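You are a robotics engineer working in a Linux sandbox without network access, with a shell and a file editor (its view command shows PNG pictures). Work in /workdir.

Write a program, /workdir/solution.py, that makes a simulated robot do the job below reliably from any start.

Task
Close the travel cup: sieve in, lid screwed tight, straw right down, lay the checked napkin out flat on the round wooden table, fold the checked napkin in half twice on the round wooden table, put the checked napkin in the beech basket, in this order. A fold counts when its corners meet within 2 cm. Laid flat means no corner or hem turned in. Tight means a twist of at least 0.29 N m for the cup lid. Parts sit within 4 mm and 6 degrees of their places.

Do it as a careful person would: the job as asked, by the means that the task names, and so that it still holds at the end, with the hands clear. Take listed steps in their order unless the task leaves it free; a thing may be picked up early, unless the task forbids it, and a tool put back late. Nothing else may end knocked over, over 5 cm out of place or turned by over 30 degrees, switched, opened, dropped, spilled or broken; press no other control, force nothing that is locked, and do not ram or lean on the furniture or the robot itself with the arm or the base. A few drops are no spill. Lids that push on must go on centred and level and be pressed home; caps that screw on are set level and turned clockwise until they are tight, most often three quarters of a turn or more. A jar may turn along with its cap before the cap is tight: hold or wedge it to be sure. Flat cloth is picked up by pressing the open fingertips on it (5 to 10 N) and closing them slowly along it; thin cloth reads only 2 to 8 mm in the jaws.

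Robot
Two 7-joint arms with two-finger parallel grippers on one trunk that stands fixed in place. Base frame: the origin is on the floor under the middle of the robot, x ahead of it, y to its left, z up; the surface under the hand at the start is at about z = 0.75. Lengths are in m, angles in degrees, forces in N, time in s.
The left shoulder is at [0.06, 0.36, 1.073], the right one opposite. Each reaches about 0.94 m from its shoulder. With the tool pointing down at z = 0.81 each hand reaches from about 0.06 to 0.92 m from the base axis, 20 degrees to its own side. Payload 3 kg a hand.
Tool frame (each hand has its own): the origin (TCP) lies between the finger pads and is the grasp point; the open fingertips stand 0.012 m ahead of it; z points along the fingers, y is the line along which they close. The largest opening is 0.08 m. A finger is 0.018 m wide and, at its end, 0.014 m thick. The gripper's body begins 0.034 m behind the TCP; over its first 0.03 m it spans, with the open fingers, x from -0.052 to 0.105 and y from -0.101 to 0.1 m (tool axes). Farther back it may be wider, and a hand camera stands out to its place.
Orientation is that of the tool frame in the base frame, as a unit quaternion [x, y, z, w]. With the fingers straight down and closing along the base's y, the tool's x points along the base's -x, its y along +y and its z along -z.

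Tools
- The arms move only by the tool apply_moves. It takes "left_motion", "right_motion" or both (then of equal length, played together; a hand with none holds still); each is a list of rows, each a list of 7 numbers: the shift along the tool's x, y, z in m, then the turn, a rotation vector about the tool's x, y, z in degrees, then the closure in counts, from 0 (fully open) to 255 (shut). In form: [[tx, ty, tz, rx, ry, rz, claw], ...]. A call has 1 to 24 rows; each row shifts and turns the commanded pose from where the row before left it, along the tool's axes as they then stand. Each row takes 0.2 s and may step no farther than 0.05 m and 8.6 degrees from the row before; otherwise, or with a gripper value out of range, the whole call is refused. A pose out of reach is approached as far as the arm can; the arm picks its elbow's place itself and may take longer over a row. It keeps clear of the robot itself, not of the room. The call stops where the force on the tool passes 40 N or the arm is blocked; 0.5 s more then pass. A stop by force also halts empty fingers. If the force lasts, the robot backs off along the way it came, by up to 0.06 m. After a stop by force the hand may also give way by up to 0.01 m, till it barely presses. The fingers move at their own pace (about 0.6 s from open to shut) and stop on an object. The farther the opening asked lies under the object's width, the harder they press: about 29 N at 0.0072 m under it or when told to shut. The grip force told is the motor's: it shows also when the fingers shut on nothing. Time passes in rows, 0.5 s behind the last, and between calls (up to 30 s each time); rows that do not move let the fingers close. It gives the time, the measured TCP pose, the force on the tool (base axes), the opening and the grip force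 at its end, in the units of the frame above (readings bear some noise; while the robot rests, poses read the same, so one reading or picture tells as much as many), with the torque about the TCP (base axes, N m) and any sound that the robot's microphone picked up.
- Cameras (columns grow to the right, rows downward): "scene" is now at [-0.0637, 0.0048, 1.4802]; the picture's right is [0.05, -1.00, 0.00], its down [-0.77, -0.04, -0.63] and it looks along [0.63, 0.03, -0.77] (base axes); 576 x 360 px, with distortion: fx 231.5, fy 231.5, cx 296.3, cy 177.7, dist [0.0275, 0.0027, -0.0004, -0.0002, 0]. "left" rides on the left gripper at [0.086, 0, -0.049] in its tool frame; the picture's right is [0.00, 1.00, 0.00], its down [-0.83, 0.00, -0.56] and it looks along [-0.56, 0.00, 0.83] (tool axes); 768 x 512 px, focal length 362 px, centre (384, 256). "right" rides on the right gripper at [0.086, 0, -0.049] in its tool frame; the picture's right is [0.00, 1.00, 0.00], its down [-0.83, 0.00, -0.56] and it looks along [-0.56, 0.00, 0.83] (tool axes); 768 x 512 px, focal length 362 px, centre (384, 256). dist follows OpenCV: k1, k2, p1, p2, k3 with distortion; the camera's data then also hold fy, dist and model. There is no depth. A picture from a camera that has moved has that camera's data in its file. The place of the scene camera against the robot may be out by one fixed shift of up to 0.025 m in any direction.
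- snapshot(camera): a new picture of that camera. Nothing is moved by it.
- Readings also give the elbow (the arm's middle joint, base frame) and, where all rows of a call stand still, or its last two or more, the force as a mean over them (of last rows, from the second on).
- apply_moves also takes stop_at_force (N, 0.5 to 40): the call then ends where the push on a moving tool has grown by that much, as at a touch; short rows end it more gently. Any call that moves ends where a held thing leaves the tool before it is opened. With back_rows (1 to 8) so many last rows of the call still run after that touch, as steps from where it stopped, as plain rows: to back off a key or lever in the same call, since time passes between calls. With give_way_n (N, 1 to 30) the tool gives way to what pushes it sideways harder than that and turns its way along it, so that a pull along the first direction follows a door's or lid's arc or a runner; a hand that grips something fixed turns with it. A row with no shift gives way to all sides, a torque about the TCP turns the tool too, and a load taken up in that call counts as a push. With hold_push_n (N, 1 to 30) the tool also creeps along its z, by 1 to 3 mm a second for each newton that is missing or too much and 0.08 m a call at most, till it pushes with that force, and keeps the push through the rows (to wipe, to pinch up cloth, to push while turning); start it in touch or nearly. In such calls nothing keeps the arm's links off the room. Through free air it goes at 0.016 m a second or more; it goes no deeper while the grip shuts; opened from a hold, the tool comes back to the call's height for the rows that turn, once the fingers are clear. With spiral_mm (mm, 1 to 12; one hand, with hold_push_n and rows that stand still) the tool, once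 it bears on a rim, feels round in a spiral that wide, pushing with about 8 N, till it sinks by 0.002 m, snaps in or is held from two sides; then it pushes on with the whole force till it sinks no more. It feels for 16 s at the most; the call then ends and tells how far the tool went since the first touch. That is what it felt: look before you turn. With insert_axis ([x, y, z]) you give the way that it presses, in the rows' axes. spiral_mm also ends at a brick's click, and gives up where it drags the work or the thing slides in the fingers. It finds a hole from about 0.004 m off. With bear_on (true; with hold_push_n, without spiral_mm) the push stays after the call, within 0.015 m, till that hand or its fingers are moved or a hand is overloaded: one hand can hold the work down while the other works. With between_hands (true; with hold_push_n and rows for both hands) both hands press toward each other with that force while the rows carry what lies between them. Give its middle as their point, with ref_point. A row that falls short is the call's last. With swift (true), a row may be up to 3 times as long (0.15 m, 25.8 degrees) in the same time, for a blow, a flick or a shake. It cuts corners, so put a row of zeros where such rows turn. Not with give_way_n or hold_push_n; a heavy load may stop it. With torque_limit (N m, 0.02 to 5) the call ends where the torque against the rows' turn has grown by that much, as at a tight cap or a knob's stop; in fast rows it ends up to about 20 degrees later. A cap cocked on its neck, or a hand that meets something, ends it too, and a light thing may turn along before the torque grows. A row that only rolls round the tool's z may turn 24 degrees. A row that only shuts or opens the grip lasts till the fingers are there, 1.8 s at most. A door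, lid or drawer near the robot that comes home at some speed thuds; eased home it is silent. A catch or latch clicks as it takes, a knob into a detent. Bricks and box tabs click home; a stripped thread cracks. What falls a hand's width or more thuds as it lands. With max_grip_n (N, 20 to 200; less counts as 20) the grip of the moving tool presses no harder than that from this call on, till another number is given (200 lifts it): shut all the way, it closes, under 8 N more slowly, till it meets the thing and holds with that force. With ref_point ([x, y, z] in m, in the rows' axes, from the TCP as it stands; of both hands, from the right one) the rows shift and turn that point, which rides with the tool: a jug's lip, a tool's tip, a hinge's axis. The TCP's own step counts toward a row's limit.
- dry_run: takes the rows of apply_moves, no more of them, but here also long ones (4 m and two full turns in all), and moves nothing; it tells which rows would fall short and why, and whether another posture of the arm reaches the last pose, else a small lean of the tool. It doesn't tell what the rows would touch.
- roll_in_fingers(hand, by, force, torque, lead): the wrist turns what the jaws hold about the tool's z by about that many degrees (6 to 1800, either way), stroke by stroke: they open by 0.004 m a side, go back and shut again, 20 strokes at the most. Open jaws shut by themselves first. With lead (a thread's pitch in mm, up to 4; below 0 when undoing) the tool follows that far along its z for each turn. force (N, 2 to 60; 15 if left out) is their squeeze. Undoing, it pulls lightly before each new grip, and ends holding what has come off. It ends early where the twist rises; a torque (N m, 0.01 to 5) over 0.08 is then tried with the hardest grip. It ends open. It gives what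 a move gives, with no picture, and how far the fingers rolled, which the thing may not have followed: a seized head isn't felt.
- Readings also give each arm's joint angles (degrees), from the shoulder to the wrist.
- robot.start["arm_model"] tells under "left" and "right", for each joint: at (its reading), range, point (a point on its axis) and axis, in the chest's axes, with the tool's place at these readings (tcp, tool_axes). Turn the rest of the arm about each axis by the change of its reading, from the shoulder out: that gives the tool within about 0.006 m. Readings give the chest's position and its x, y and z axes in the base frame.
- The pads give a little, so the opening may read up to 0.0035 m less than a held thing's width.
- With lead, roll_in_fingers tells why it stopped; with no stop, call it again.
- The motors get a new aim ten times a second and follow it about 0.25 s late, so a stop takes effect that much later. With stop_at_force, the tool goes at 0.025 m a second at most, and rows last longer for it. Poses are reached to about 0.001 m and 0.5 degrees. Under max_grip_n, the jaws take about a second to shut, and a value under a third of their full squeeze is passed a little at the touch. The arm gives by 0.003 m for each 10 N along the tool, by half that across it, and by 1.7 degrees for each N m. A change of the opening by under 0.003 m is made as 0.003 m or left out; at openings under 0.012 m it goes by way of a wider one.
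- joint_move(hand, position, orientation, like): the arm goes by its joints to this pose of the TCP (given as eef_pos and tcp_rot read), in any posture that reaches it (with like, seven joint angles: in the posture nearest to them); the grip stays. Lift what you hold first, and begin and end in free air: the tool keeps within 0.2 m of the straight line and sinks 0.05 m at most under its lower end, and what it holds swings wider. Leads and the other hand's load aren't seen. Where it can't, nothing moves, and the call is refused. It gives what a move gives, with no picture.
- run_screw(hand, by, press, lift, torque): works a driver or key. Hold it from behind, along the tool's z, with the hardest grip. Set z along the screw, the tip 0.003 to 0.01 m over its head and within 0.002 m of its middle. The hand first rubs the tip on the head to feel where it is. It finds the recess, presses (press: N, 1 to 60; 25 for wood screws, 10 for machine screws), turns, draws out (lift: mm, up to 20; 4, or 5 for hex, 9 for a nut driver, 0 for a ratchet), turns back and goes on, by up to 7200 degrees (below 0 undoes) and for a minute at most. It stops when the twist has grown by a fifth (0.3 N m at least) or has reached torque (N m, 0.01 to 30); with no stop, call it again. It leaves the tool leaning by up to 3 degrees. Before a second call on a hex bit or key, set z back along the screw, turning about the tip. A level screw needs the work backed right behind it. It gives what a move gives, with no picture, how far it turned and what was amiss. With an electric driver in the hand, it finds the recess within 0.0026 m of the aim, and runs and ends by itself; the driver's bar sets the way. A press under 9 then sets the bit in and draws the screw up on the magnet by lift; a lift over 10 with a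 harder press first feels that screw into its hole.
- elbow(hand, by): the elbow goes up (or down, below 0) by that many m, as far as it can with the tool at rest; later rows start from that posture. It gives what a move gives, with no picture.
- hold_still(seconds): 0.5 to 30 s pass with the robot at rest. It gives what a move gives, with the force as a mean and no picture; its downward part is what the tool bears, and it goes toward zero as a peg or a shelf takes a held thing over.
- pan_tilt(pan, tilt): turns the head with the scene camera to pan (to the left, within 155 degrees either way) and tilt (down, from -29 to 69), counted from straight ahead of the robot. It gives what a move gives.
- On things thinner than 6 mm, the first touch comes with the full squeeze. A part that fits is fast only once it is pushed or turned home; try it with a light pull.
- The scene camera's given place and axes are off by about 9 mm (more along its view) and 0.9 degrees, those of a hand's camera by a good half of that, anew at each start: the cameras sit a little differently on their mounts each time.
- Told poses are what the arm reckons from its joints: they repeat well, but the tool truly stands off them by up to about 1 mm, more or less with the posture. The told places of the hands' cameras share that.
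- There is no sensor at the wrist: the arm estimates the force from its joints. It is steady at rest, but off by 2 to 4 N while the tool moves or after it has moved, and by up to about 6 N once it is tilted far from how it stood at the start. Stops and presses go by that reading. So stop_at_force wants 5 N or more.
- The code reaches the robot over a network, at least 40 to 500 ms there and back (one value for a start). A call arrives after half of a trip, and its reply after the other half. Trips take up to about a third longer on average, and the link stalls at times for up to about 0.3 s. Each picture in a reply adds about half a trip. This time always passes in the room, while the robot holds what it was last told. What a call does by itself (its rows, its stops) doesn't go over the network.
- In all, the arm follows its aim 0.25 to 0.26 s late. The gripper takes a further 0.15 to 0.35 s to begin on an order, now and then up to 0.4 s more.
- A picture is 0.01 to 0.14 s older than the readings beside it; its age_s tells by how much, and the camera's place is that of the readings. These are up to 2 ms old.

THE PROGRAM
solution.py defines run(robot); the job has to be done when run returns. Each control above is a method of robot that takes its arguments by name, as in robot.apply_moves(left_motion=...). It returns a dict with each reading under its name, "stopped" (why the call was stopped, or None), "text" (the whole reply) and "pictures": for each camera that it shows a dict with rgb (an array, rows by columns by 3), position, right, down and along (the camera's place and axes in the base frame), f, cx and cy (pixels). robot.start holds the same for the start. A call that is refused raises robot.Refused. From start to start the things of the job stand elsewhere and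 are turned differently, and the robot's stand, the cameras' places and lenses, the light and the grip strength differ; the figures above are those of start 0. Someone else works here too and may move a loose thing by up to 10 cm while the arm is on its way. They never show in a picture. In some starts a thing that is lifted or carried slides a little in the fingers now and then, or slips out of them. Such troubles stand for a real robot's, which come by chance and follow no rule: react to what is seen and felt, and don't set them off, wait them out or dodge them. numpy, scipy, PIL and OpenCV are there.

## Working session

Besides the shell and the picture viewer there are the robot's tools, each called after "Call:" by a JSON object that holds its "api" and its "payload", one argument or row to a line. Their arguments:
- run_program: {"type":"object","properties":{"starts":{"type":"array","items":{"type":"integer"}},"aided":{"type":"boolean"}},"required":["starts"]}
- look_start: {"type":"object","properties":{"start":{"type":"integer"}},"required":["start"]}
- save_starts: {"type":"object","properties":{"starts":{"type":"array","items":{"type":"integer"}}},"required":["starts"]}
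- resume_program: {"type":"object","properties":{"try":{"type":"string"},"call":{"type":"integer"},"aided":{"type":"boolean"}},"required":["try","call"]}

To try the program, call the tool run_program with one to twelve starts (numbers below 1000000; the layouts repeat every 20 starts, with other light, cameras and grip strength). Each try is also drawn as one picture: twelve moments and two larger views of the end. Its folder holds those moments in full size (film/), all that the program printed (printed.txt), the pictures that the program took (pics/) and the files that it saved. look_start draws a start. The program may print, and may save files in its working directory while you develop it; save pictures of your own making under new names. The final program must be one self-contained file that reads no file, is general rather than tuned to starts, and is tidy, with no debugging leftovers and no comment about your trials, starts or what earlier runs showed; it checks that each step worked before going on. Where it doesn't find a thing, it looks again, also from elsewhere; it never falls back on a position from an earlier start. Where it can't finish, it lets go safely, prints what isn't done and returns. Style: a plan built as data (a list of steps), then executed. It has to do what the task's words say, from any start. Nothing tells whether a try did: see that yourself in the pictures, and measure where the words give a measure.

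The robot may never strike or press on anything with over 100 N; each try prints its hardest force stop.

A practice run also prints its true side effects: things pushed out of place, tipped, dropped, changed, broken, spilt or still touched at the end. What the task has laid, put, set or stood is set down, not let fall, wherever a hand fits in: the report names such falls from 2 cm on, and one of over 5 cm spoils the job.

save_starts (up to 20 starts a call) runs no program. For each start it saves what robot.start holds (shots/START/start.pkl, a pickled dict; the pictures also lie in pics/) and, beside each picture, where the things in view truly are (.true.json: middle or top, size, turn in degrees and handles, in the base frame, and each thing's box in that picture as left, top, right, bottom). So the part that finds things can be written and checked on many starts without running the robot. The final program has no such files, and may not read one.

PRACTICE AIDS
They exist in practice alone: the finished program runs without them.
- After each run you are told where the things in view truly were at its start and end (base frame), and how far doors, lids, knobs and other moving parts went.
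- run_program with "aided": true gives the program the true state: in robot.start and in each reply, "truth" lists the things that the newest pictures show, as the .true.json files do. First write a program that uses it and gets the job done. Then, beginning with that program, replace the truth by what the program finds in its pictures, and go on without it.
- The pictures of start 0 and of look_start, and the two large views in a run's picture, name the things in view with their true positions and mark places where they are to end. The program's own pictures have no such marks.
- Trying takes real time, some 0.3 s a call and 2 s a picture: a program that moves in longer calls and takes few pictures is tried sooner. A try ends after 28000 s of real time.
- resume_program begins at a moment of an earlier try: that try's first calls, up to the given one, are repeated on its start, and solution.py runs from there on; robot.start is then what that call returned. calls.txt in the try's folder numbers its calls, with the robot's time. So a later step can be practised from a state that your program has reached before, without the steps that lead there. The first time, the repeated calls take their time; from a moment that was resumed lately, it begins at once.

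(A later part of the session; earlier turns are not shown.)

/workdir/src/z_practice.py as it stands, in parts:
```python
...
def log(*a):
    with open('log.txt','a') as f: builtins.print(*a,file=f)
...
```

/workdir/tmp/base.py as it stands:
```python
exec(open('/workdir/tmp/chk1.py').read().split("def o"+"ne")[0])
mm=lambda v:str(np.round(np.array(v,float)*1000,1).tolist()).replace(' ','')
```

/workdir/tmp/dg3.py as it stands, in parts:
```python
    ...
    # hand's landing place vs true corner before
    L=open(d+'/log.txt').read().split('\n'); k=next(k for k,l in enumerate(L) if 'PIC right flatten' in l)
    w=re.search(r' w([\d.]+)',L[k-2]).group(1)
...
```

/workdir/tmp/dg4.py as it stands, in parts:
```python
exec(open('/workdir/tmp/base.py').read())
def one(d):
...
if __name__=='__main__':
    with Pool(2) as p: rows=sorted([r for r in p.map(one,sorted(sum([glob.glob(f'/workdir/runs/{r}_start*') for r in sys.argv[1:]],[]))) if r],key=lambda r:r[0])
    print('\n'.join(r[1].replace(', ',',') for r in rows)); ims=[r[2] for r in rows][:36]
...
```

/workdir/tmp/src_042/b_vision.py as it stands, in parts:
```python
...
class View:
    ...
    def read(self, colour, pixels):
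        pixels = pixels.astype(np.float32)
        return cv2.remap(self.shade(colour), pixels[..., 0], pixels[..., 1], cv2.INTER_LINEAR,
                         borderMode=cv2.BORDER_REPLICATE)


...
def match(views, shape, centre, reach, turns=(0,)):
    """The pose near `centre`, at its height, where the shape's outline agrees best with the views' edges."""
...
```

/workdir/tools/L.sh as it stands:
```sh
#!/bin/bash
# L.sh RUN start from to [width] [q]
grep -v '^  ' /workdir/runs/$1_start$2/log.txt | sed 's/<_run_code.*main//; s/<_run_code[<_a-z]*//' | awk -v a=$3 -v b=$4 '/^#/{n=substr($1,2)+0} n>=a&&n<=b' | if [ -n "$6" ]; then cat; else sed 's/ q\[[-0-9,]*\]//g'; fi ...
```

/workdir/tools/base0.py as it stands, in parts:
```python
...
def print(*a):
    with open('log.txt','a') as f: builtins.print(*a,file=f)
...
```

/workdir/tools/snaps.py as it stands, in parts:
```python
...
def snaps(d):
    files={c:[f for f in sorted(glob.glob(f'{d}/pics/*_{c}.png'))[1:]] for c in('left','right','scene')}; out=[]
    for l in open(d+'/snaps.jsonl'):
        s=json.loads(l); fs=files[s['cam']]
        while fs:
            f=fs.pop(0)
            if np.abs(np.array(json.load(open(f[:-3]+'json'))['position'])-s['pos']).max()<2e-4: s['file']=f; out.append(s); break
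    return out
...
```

```bash
cd /workdir; ls runs/044_start203/film | head -20; python3 - <<'E'
import cv2,glob,numpy as np
fs=sorted(glob.glob('/workdir/runs/044_start203/pics/*right.png'))
print(fs[-12:])
import json
S=[json.loads(l) for l in open('/workdir/runs/044_start203/snaps.jsonl')]
print([(s['call'],s['tag'][:20]) for s in S[-14:]])
E
tools/L.sh 044 212 222 268 190
```

```text
00_0s.png
01_21s.png
02_57s.png
03_91s.png
04_117s.png
05_153s.png
06_210s.png
07_261s.png
08_329s.png
09_410s.png
10_545s.png
11_677s.png
['/workdir/runs/044_start203/pics/282_right.png', '/workdir/runs/044_start203/pics/310_right.png', '/workdir/runs/044_start203/pics/312_right.png', '/workdir/runs/044_start203/pics/314_right.png', '/workdir/runs/044_start203/pics/316_right.png', '/workdir/runs/044_start203/pics/318_right.png', '/workdir/runs/044_start203/pics/320_right.png', '/workdir/runs/044_start203/pics/323_right.png', '/workdir/runs/044_start203/pics/325_right.png', '/workdir/runs/044_start203/pics/346_right.png', '/workdir/runs/044_start203/pics/348_right.png', '/workdir/runs/044_start203/pics/350_right.png']
[(237, 'see_far_corners<lay_'), (240, 'see_far_corners<lay_'), (241, 'see_far_corners<lay_'), (267, 'look<packet<is_packe'), (269, 'look<packet<packet_h'), (271, 'look<packet<packet_h'), (273, 'look<packet<packet_h'), (275, 'look<packet<packet_h'), (277, 'find_basket<stow<_ru'), (279, 'look<packet<stow'), (281, 'look<packet<stow'), (301, 'look<packet<is_packe'), (303, 'look<packet<packet_h'), (305, 'look<packet<packet_h')]
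#222 t405 travel<look<is_strip r[556,-323,1021] F[0,-2,0] T-0.02 w0.0799 g0 
#223 PIC right look<is_strip [[592,-148,751],[591,-481,751],[588,-491,751],[588,-155,751]] 0.5 0.765
SAY F1 [[-4,-7],[-3,-10]]
STEP match the corners of the napkin's first fold 223
#224 t407 travel<look<strip_hems r[570,-318,1020] F[-1,-4,0] T-0.17 w0.0799 g0 
#225 PIC right look<strip_hems<even_out [[592,-148,751],[591,-481,751],[588,-491,751],[588,-155,751]] 0.5 0.765
HEMS [0,0] 0.97
HEMS [2,9] 0.95
#226 t409 travel<look<strip_hems r[569,-318,1020] F[0,-2,0] T-0.14 w0.0799 g0 
#227 PIC right look<strip_hems<strip_corners_meet [[592,-148,751],[591,-481,751],[588,-491,751],[588,-155,751]] 0.5 0.765
HEMS [1,1] 0.97
HEMS [2,9] 0.95
SAY F1 [[-4,-7],[-3,-10]]
SIDES [173,341,170,334] 50
STEP fold the napkin twice 227
#228 t420 travel<land<slide r[519,-316,860] F[1,-1,2] T-0.05 w0.0799 g0 
#229 t422 travel<land<slide r[511,-317,834] F[0,-1,0] T-0.02 w0.0799 g0 
#230 t423 land<slide<glide r[511,-317,766] F[1,-1,2] T-0.23 w0.0799 g0 
#231 t424 land<slide<glide r[512,-318,763] F[-1,-1,8] T-0.28 w0.0799 g0 
#232 t430 slide<glide<turn_strip r[591,-299,763] F[-1,-2,8] T-0.03 w0.0799 g0 
#233 t431 slide<glide<turn_strip r[601,-296,763] F[-3,-1,10] T-0.06 w0.0799 g0 
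#234 t432 slide<glide<turn_strip r[600,-297,818] F[1,-1,0] T-0.2 w0.0799 g0 
#235 t436 travel<look<fold_twice r[655,-314,1091] F[1,-1,-1] T-0.08 w0.0799 g0 
#236 PIC right look<fold_twice [[773,-372,751],[442,-383,751],[432,-380,751],[766,-368,751]] 0.51 0.765
#237 t441 travel<set_elbow<take_end r[471,-459,1001] F[2,-1,0] T-0.1 w0.0799 g0 
#238 t446 swing<set_elbow<take_end r[470,-460,1000] F[1,-2,-1] T-0.23 w0.0799 g0 
#239 t448 travel<land<take_up r[468,-368,836] F[0,-2,1] T-0.19 w0.0799 g0 
#240 t451 travel<land<take_up l[448,-230,836] F[3,-1,-1] T0.04 w0.0797 g0 
#241 t452 land<take_up<scoop l[448,-230,768] F[2,2,0] T0.17 w0.0797 g0 r[469,-368,767] F[1,-1,1] T-0.11 w0.0799 g0 
#242 t454 land<take_up<scoop l[448,-231,763] F[1,4,9] T0.13 w0.0799 g0 r[469,-369,763] F[2,-2,6] T-0.12 w0.0797 g0 
#243 t458 take_up<scoop<take_end l[485,-234,763] F[-5,-2,20] T0.18 w0.0061 g20 r[505,-366,763] F[-6,-2,22] T-0.28 w0.0067 g11 
#244 t459 take_up<scoop<take_end l[485,-230,771] F[2,-2,-1] T0.05 w0.0034 g14 r[505,-366,775] F[1,3,-2] T-0.23 w0.0041 g6 
#245 t461 take_end<fold_twice l[373,-234,778] F[3,-2,0] T0.09 w0.0032 g14 r[393,-370,778] F[1,2,0] T-0.13 w0.0041 g6 
#246 t466 carry_over<fold_twice l[555,-233,795] F[2,-1,1] T0.03 w0.0032 g14 r[564,-370,796] F[0,0,0] T-0.2 w0.0041 g6 
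#247 PIC left see_far_corners<carry_over<fold_twice [[656,-368,751],[563,-382,801],[563,-371,797],[651,-365,751]] 0.26 0.816
#248 PIC right see_far_corners<carry_over<fold_twice [[656,-368,751],[563,-382,801],[563,-371,797],[651,-365,751]] 0.26 0.816
#249 t468 carry_over<fold_twice l[572,-222,769] F[2,-2,2] T0.18 w0.0032 g14 r[586,-360,770] F[0,3,1] T-0.12 w0.0043 g6 
#250 t469 carry_over<fold_twice l[573,-223,765] F[2,-2,4] T0.18 w0.0034 g14 r[586,-360,768] F[1,4,3] T-0.08 w0.0043 g6 
#251 PIC left see_far_corners<lay_flap<fold_twice [[656,-368,751],[586,-371,772],[585,-361,768],[651,-365,751]] 0.25 0.787
#252 PIC right see_far_corners<lay_flap<fold_twice [[656,-368,751],[586,-371,772],[585,-361,768],[651,-365,751]] 0.25 0.787
#253 t472 lay_flap<fold_twice l[582,-220,770] F[2,-3,4] T0.2 w0.0032 g14 r[588,-357,770] F[0,2,1] T-0.07 w0.0043 g6 
#254 t473 lay_flap<fold_twice l[582,-220,766] F[2,-2,4] T0.21 w0.0032 g14 r[588,-357,768] F[1,4,4] T-0.05 w0.0043 g6 
#255 PIC left see_far_corners<lay_flap<fold_twice [[650,-372,751],[588,-369,772],[587,-358,768],[645,-369,751]] 0.25 0.788
#256 PIC right see_far_corners<lay_flap<fold_twice [[650,-372,751],[588,-369,772],[587,-358,768],[645,-369,751]] 0.25 0.788
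#257 t476 lay_flap<fold_twice l[590,-220,771] F[2,-3,2] T0.02 w0.0032 g14 r[588,-358,770] F[2,2,2] T-0.11 w0.0043 g6 
#258 t477 lay_flap<fold_twice l[591,-220,767] F[2,-3,2] T0.12 w0.0032 g14 r[588,-357,768] F[2,3,4] T-0.11 w0.0043 g7 
#259 t479 lay_flap<fold_twice l[610,-218,766] F[1,2,1] T0.05 w0.0394 g0 r[607,-356,767] F[0,-1,5] T-0.07 w0.0394 g0 
#260 t481 lay_flap<fold_twice l[611,-217,826] F[3,0,-2] T0.05 w0.0394 g0 r[607,-357,827] F[1,-2,-2] T-0.2 w0.0394 g0 
#261 t483 lift_off<lay_flap<fold_twice l[582,-189,966] F[3,0,-1] T-0.02 w0.0394 g0 r[578,-386,966] F[1,-1,-1] T-0.22 w0.0394 g0 
#262 t485 travel<keep_left_clear<fold_twice l[450,96,999] F[2,0,-2] T0.17 w0.0799 g0 
#263 t487 travel<land<unroll r[542,-294,835] F[1,-2,1] T-0.08 w0.0041 g0 
#264 t488 land<unroll<fold_twice r[542,-294,769] F[0,-2,1] T-0.13 w0.0041 g0 
#265 t490 land<unroll<fold_twice r[542,-294,764] F[-2,-3,13] T-0.02 w0.0043 g1 
#266 t495 unroll<fold_twice r[605,-287,764] F[-1,0,13] T-0.22 w0.0299 g0 
#267 t498 unroll<fold_twice r[613,-286,765] F[-4,-1,14] T-0.25 w0.0455 g0 
#268 t499 unroll<fold_twice r[613,-288,824] F[0,-2,-2] T-0.28 w0.0464 g0 
```

```bash
cd /workdir; cat > tmp/dt1.py <<'E'
exec(open('/workdir/tmp/base.py').read())
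for d in sorted(sum([glob.glob(f'/workdir/runs/{r}_start*') for r in sys.argv[1:]],[])):
    L=open(d+'/log.txt').read().split('\n'); last=None; h=[]; pend=None
    for l in L:
        m=re.match(r'#\d+ PIC \w+ (\S+) (\[\[.*\]\])',l)
        if m:
            t=np.array(eval(m.group(2)))
            if pend is not None and 'hems' in m.group(1):
                f=lambda t:str((t-t[3])[:3,:2].tolist()).replace(' ','') if 'packet' in m.group(1) else str([(t[3]-t[0])[:2].tolist(),(t[2]-t[1])[:2].tolist()])
                print(d[-12:],m.group(1)[5:17],pend[1],f(pend[0]),'->',f(t),'z',t[3][2]); pend=None
            last=t; h=[]
        if l.startswith('HEMS'): h.append(l.split()[1])
        if re.match(r'#\d+ t\d+ (draw_top|nudge)',l) and pend is None: pend=(last,''.join(h))
E
python3 tmp/dt1.py 036 037 038 039 040 041 042 044 2>&1 | tail -50; grep -h PULL runs/042_start{0,1,2,3,4,5,9,10,15}/log.txt | head -0; for k in 200 203 204 205 206 207 209 210 211 212 215; do echo "$k $(grep 'take_up<scoop<take_end' runs/044_start$k/log.txt | tail -1 | grep -o 'w0[.0-9]*' | tr '\n' ' ') $(grep 'PIC right see_far\|lay_flap<fold_twice l' runs/044_start$k/log.txt | sed 's/.*PIC right[^[]*\[\[\([0-9]*\),.*\],\[\([0-9]*\),[-0-9,]*\]\].*/A\1D\2/; s/.* l\[\([0-9]*\),.* r\[\([0-9]*\),.*/l\1r\2/' | uniq | tr '\n' ' ') $(grep -m1 'PIC right look<packet' runs/044_start$k/log.txt | cut -d' ' -f5)"; done
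```

```text
s/039_start8 packet<packe [20,2] [[2,-4],[-4,-9],[-18,-14]] -> [[3,-4],[-4,-12],[-15,-16]] z 751
s/039_start8 packet<packe [20,2] [[3,-4],[-4,-12],[-15,-16]] -> [[2,-5],[-4,-13],[-14,-17]] z 751
s/039_start8 packet<packe [20,1] [[2,-5],[-4,-13],[-14,-17]] -> [[2,-4],[-4,-14],[-14,-17]] z 751
s/039_start9 packet<packe [10,14] [[3,-9],[-2,-4],[-4,4]] -> [[3,-7],[1,-4],[-3,-2]] z 751
s/040_start0 packet<packe [22,2] [[5,-30],[20,-25],[2,-30]] -> [[8,-31],[35,-53],[16,-57]] z 751
s/040_start0 packet<packe [21,0] [[8,-31],[35,-53],[16,-57]] -> [[12,-30],[34,-52],[20,-57]] z 751
s/040_start1 packet<packe [25,19] [[-32,-66],[-27,-48],[-47,-34]] -> [[-30,-68],[-29,-48],[-45,-39]] z 751
/040_start14 strip_hems<e [3,22][-7,2] [[-12, 23], [66, 35]] -> [[-10, 17], [63, 34]] z 756
s/040_start3 strip_hems<e [2,24][-6,3] [[-13, 23], [65, 26]] -> [[-12, 18], [59, 25]] z 751
s/040_start3 strip_hems<e [1,15][-6,3] [[-12, 18], [59, 25]] -> [[-12, 17], [59, 26]] z 753
s/040_start3 strip_hems<i [2,16][-6,3] [[-12, 17], [59, 26]] -> [[-13, 16], [58, 26]] z 753
041_start105 packet<packe [5,14] [[8,-3],[12,15],[9,11]] -> [[8,-2],[12,15],[9,12]] z 751
041_start117 packet<packe [6,16] [[3,-8],[10,2],[9,9]] -> [[4,-7],[10,2],[10,5]] z 751
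200 w0.0032 w0.0038  A591D587 A592D587 l513r518  [[594,-438,751],[596,-442,752],[593,-442,753],[589,-433,751]]
203 w0.0029 w0.0038  A586D583 A589D585 A587D583 l520r512  [[588,-435,751],[595,-435,752],[593,-433,753],[585,-428,751]]
204 w0.0031 w0.0036  A600D597 A599D597 l526r522  [[604,-377,751],[603,-378,752],[599,-377,753],[600,-372,751]]
205 w0.003 w0.0034  A611D607 A627D622 A628D623 l521r538  [[639,-401,751],[639,-390,755],[631,-395,754],[634,-398,751]]
206 w0.0039 w0.0034  A599D597 A591D591 A590D589 l537r536  [[592,-431,751],[595,-435,758],[592,-435,758],[592,-425,751]]
207 w0.0031 w0.0032  A647D639 A640D633 l581r571  [[639,-327,751],[648,-330,753],[647,-327,754],[632,-318,751]]
209 w0.0038 w0.0046  A653D651 A655D653 l567r575  [[660,-377,751],[657,-379,752],[654,-380,752],[658,-375,751]]
210 w0.0032 w0.0037  A741D735 A744D739 A743D738 l656r666  [[749,-305,751],[754,-306,752],[755,-300,753],[743,-299,751]]
211 w0.0035 w0.0033  A596D579 A596D582 A594D581 l539r527  [[596,-380,751],[605,-371,751],[606,-367,752],[581,-355,751]]
212 w0.0034 w0.0041  A656D651 A650D645 l582r578  [[651,-372,752],[666,-366,751],[664,-364,752],[646,-370,751]]
215 w0.0053 w0.0033  A652D632 A655D635 A647D630 l577r590  [[637,-392,753],[671,-365,751],[667,-366,751],[621,-366,754]]
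```

```bash
cd /workdir; wc -l src/*.py; cat src/a_head.py src/e_arms.py
```

```text
    87 src/a_head.py
   266 src/b_vision.py
    63 src/c_things.py
   143 src/d_napkin.py
   225 src/e_arms.py
   139 src/f_scene.py
   313 src/g_cup.py
   675 src/h_cloth.py
    57 src/y_plan.py
    70 src/z_practice.py
  2038 total
"""Close the travel cup, then flatten, fold and stow the checked napkin.

Lengths are in metres, angles in degrees, forces in newtons, places in the base frame.
"""
import itertools
import re
from collections import Counter, namedtuple
from contextlib import suppress
from functools import partial

import cv2
import numpy as np
from scipy import ndimage
from scipy.optimize import differential_evolution, least_squares
from scipy.sparse import coo_matrix
from scipy.sparse.csgraph import connected_components
from scipy.spatial.transform import Rotation

TABLE = 0.75
UP = np.array([0.0, 0.0, 1.0])
HANDS = ("left", "right")
SIDE = {"left": 1, "right": -1}


class Failed(Exception):
    """A step did not come out as it should."""


# ---------------------------------------------------------------- geometry

def unit(azimuth):
    return np.array([np.cos(np.radians(azimuth)), np.sin(np.radians(azimuth)), 0.0])


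def heading(vector):
    return np.degrees(np.arctan2(vector[1], vector[0]))


def wrap(angle, middle=0.0, period=360.0):
    return (angle - middle + period / 2) % period - period / 2 + middle


def at(point, z=0.0):
    """The point at another height."""
    return np.array([point[0], point[1], z])


def length(vector):
    return np.linalg.norm(vector, axis=-1)


def normed(vector):
    return vector / np.maximum(length(vector), 1e-12)[..., None]


def box_distance(beyond):
    """The signed distance from a box, given how far a point lies beyond its faces along each axis."""
    return length(np.maximum(beyond, 0)) + np.minimum(beyond.max(-1), 0)


def circles(*rings, count=48):
    """Points on level circles about the z axis, each given as (radius, height)."""
    return np.array([radius * unit(a) + z * UP for radius, z in rings for a in np.arange(count) * 360 / count])


def rectangle(long, wide, rounding):
    """Points on the corners of a level, rounded rectangle."""
    arc = circles((rounding, 0.0), count=16)
    shifts = [(x * (long / 2 - rounding), y * (wide / 2 - rounding), 0) for x in (-1, 1) for y in (-1, 1)]
    return np.vstack([arc + shift for shift in shifts])


def placed(points, pose):
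    """The points of a body at a pose: a shift and a rotation vector in degrees."""
    return Rotation.from_rotvec(pose[3:], degrees=True).apply(points) + pose[:3]


def hull(points, flat, count):
    """Evenly spread points and outward normals of the convex outline of `flat`, the 2-d image of `points`."""
    order = cv2.convexHull(flat.astype(np.float32), returnPoints=False)[:, 0]
    order = np.r_[order, order[0]]
    sides = np.diff(flat[order], axis=0)
    run = np.r_[0, np.cumsum(length(sides))]
    marks = (np.arange(count) + 0.5) / count * run[-1]
    normals = normed(sides[np.searchsorted(run, marks) - 1] @ [[0, -1], [1, 0]])
    return np.stack([np.interp(marks, run, column) for column in points[order].T], 1), normals


# ---------------------------------------------------------------- the arms
#
# A waypoint is a dict. "to" and "z" give the grasp point and "by" shifts it; "azimuth" is the direction in which
# the hand's camera stands out and "turn" changes it; "lean" is the level vector, in degrees, toward which the
# fingers lean from straight down; "jaws" is the opening; "rows" is the least number of rows to take.

SHOULDER = {"left": np.array([0.06, 0.36, 1.073]), "right": np.array([0.06, -0.36, 1.073])}
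MID_AZIMUTH = {"left": 100.0, "right": 240.0}
CAMERA_PLACE, CAMERA_TILT = np.array([0.086, 0.0, -0.049]), 34.2
OPEN, LEVEL = 0.08, np.zeros(3)
LEANS = sorted(range(-35, 66), key=abs)
PARK = {"left": dict(to=(0.42, 0.30, 1.08), azimuth=110, lean=LEVEL, jaws=OPEN),
        "right": dict(to=(0.50, -0.55, 1.08), azimuth=200, lean=LEVEL, jaws=OPEN)}
# Joint angles of the right arm: its elbow up as usual, out of the left arm's way, and inward for work at the table's edge.
ELBOW_UP, ELBOW_OUT = [0, 0, 0, 135, 0, 55, -90], [-85, 40, 55, 145, -80, 40, -41]
ELBOW_IN = [5, 20, -50, 148, 90, 65, -72]


def tool_axes(azimuth, lean):
    upright = np.stack([unit(azimuth), unit(azimuth - 90), -UP], 1)
    return cv2.Rodrigues(np.radians([lean[1], -lean[0], 0.0]))[0] @ upright


def hand_boxes(jaws):
    """The hand as boxes in the tool's axes, each with its least and greatest x, y and z; the last four are fingers."""
    y = jaws / 2
    return np.array([[-.031, .031, -.102, .102, -.11, -.034], [-.053, 0, -.019, .019, -.085, -.043],
                     [.068, .106, -.016, .016, -.075, -.034], [0, .08, -.008, .008, -.10, -.05],
                     [-.046, .046, -.02, .02, -.3, -.1], [-.036, .036, -.036, .036, -.3, -.1],
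                     [-.02, .02, -.046, .046, -.3, -.1],
                     [-.01, .01, y, y + .015, -.01, .012], [-.012, .012, y, y + .026, -.034, -.008],
                     [-.01, .01, -y - .015, -y, -.01, .012], [-.012, .012, -y - .026, -y, -.034, -.008]])


def clearance(points, pose):
    """How near the hand at a full waypoint comes to any of the points, up to 3 cm; below zero inside it."""
    local = (points - pose["to"]) @ tool_axes(pose["azimuth"], pose["lean"])
    local = local[((local > (-0.085, -0.135, -0.33)) & (local < (0.14, 0.135, 0.045))).all(1), None]
    boxes = hand_boxes(pose.get("jaws", OPEN))
    return box_distance(np.maximum(boxes[:, 0::2] - local, local - boxes[:, 1::2])).min(initial=0.03)


def spare_reach(hand, pose):
    """How far the wrist at a full waypoint stays from the far and the near end of the arm's reach."""
    fingers = tool_axes(pose["azimuth"], pose["lean"])[:, 2]
    wrist = pose["to"] - 0.207 * fingers - SHOULDER[hand]
    along = wrist @ fingers
    stretch = np.hypot(along, np.sqrt(max(wrist @ wrist - along ** 2, 0)) - 0.088)
    return min(0.719 - stretch, stretch - 0.215)


def reaching(hand, place, azimuth, toward=None, spare=0.008, lean=LEVEL):
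    """The waypoint at a place with the least further lean, along `toward`, that leaves the arm reach to spare."""
    toward = normed(at(place - SHOULDER[hand])) if toward is None else toward
    best = (-np.inf, None)
    for angle in LEANS:
        pose = dict(to=place, azimuth=azimuth, lean=lean + angle * toward)
        best = max(best, (spare_reach(hand, pose), pose), key=lambda pair: pair[0])
        if best[0] >= spare:
            break
    return best[1]


def within_reach(hand, pose):
    """The waypoint, shifted level toward or away from the shoulder if the arm would not get there."""
    outward = normed(at(pose["to"] - SHOULDER[hand]))
    poses = [dict(pose, to=pose["to"] + 0.01 * shift * outward) for shift in sorted(range(-30, 20), key=abs)]
    return next((shifted for shifted in poses if spare_reach(hand, shifted) > 0.02), pose)


def looking_at(target, distance, azimuth, lean=0.0, above=12.0):
    """The waypoint from which the hand's camera sees the target that many degrees above its picture's middle."""
    angle = np.radians(CAMERA_TILT - above)
    sight = CAMERA_PLACE + distance * np.array([-np.sin(angle), 0, np.cos(angle)])
    lean = lean * unit(azimuth)
    return dict(to=target - tool_axes(azimuth, lean) @ sight, azimuth=azimuth, lean=lean)


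class Arms:
    """Leads the hands through waypoints and keeps track of what they were last told."""

    def __init__(self, robot):
        self.robot, self.state = robot, robot.start
        self.aim = {hand: self.measured(hand) for hand in HANDS}

    def place(self, hand):
        return np.array(self.state[hand + "_eef_pos"])

    def axes(self, hand):
        return Rotation.from_quat(self.state[hand + "_tcp_rot"]).as_matrix()

    def width(self, hand):
        return self.state[hand + "_width"]

    def measured(self, hand):
        """The hand's state as a vector: place, azimuth, lean and opening."""
        camera, _, fingers = self.axes(hand).T
        lean = normed(fingers[:2]) * np.degrees(np.arctan2(length(fingers[:2]), -fingers[2]))
        azimuth = heading(Rotation.from_rotvec([-lean[1], lean[0], 0], degrees=True).apply(camera))
        return np.r_[self.place(hand), wrap(azimuth, MID_AZIMUTH[hand]), lean, self.width(hand)]

    def bodies(self, hand):
        """The corners of the hand's boxes, where they now are."""
        corners = [list(itertools.product(*box.reshape(3, 2))) for box in hand_boxes(self.width(hand))]
        return self.place(hand) + np.array(corners) @ self.axes(hand).T

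    @staticmethod
    def waypoint(aim):
        return dict(to=aim[:3], azimuth=aim[3], lean=at(aim[4:6]), jaws=aim[6])

    @staticmethod
    def advanced(hand, before, way):
        """The aim at a waypoint; the hand leans further where the arm would not get there otherwise."""
        aim = before.copy()
        to = way.get("to", ())
        aim[:len(to)] = to
        aim[2] = way.get("z", aim[2])
        aim[:3] += way.get("by", 0)
        aim[3] = wrap(way.get("azimuth", aim[3]), MID_AZIMUTH[hand]) + way.get("turn", 0)
        aim[4:6] = way.get("lean", aim[4:6])[:2]
        aim[6] = way.get("jaws", aim[6])
        if length((aim - before)[:3]) > 0.005:
            aim[4:6] = reaching(hand, aim[:3], aim[3], spare=0.001, lean=at(aim[4:6]))["lean"][:2]
        return aim

    def paths(self, ways, step=0.04, turn=8):
        """The aims, row by row, that take the hands through their waypoints together."""
        paths = {hand: [self.aim[hand]] for hand in ways}
        for stage in itertools.zip_longest(*ways.values(), fillvalue={}):
            goals = [self.advanced(hand, paths[hand][-1], way) for hand, way in zip(ways, stage)]
            changes = np.array([goal - paths[hand][-1] for hand, goal in zip(ways, goals)])
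            rows = max(max(way.get("rows", 1) for way in stage), length(changes[:, :3]).max() / step,
                       (np.abs(changes[:, 3]) + length(changes[:, 4:6])).max() / turn)
            for hand, goal in zip(ways, goals):
                paths[hand] += list(np.linspace(paths[hand][-1], goal, int(np.ceil(rows - 1e-6)) + 1)[1:])
        return paths

    @staticmethod
    def row(before, after):
        axes = tool_axes(before[3], before[4:6])
        turn = Rotation.from_matrix(axes.T @ tool_axes(after[3], after[4:6])).as_rotvec(degrees=True)
        return np.r_[axes.T @ (after - before)[:3], turn].tolist() + [round(255 * (1 - np.clip(after[6] / OPEN, 0, 1)))]

    def aim_after(self, hand, path, push):
        """What the hand is told once a call along this path has ended."""
        now, stop, aim = self.measured(hand), self.state["stopped"], path[-1].copy()
        if stop:
            row = re.search(r"row (\d+)", stop)
            last = min(int(row.group(1)), len(path) - 1) if row else len(path) - 1
            aim, step = path[last].copy(), path[last] - path[last - 1]
            if "row's line" in stop and step[:3].any():
                aim[:6] += step[:6] * ((now - aim)[:3] @ step[:3]) / (step[:3] @ step[:3])
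            else:
                aim[:6] = now[:6]
        elif push:
            fingers = tool_axes(aim[3], aim[4:6])[:, 2]
            aim[:3] += fingers * ((now - aim)[:3] @ fingers + 0.0003 * push)
        elif length(self.state[hand + "_force"]) < 8:
            for part, tolerance in ((slice(0, 3), 0.0016), (slice(3, 6), 1.0)):
                if np.abs(now - aim)[part].max() > tolerance:
                    aim[part] = now[part]
        return aim

    def feel(self, ways, step=0.04, turn=8, **options):
        """Move the hands, each through its list of waypoints; returns why they were stopped, or None."""
        return self.follow(self.paths(ways, step, turn), **options)

    def follow(self, paths, **options):
        for first in range(0, max(map(len, paths.values())) - 1, 24):
            parts = {hand: path[first:first + 25] for hand, path in paths.items()}
            motions = {hand + "_motion": list(map(self.row, part, part[1:])) for hand, part in parts.items()}
            self.state = self.robot.apply_moves(**motions, **options)
            for hand, part in parts.items():
                self.aim[hand] = self.aim_after(hand, part, options.get("hold_push_n"))
            if self.state["stopped"]:
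                return self.state["stopped"]
        return None

    def remainder(self, paths, pressing):
        """What is left of the paths after a stop; hands that are pressing go on at the height they have come to."""
        weights = np.array([1, 1, not pressing, 0.002, 0.002, 0.002, 1])
        gaps = sum(length((np.array(path) - self.aim[hand]) * weights) for hand, path in paths.items())
        done = np.nonzero(gaps < gaps.min() + 1e-5)[0][-1]
        rises = {hand: (self.aim[hand] - path[done]) * (weights == 0) for hand, path in paths.items()}
        return {hand: [self.aim[hand]] + [aim + rises[hand] for aim in path[done + 1:]] for hand, path in paths.items()}

    def press(self, ways, push, step=0.04, turn=8):
        """As `feel`, bearing down with that force all the way, and going on from wherever a jolt ends the move."""
        paths = self.paths(ways, step, turn)
        for _ in range(10):
            if not self.follow(paths, hold_push_n=push):
                return
            paths = self.remainder(paths, True)
        raise Failed("the fingers keep catching on the cloth")

    def move(self, ways, step=0.04, turn=8, **options):
        """As `feel`, for moves that have to arrive. Cloth that settles between narrow jaws does not end them."""
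        paths, narrow = self.paths(ways, step, turn), max(map(self.width, ways)) < 0.03
        stop = self.follow(paths, **options)
        if stop and narrow and "left the tool" in stop:
            stop = self.follow(self.remainder(paths, False), **options)
        if stop:
            raise Failed("a move was stopped: " + stop.split(";")[0])
        for hand, path in paths.items():
            if length(self.place(hand) - path[-1][:3]) > 0.012:
                raise Failed(f"the {hand} hand fell short of its place")

    def swing(self, hand, like, waypoint=None):
        """Bring an arm into the posture nearest to these joint angles, with its hand at a waypoint or where it is."""
        aim = self.aim[hand] = self.advanced(hand, self.aim[hand], waypoint or {})
        orientation = Rotation.from_matrix(tool_axes(aim[3], aim[4:6])).as_quat()
        try:
            self.state = self.robot.joint_move(hand=hand, position=aim[:3].tolist(), orientation=orientation.tolist(),
                                               like=like)
        finally:
            aim[:6] = self.measured(hand)[:6]

    def go(self, hand, *way, **options):
        self.move({hand: way}, **options)

    def each(self, hands, *way, **options):
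        """Move several hands through the same waypoints."""
        self.move({hand: way for hand in hands}, **options)
```

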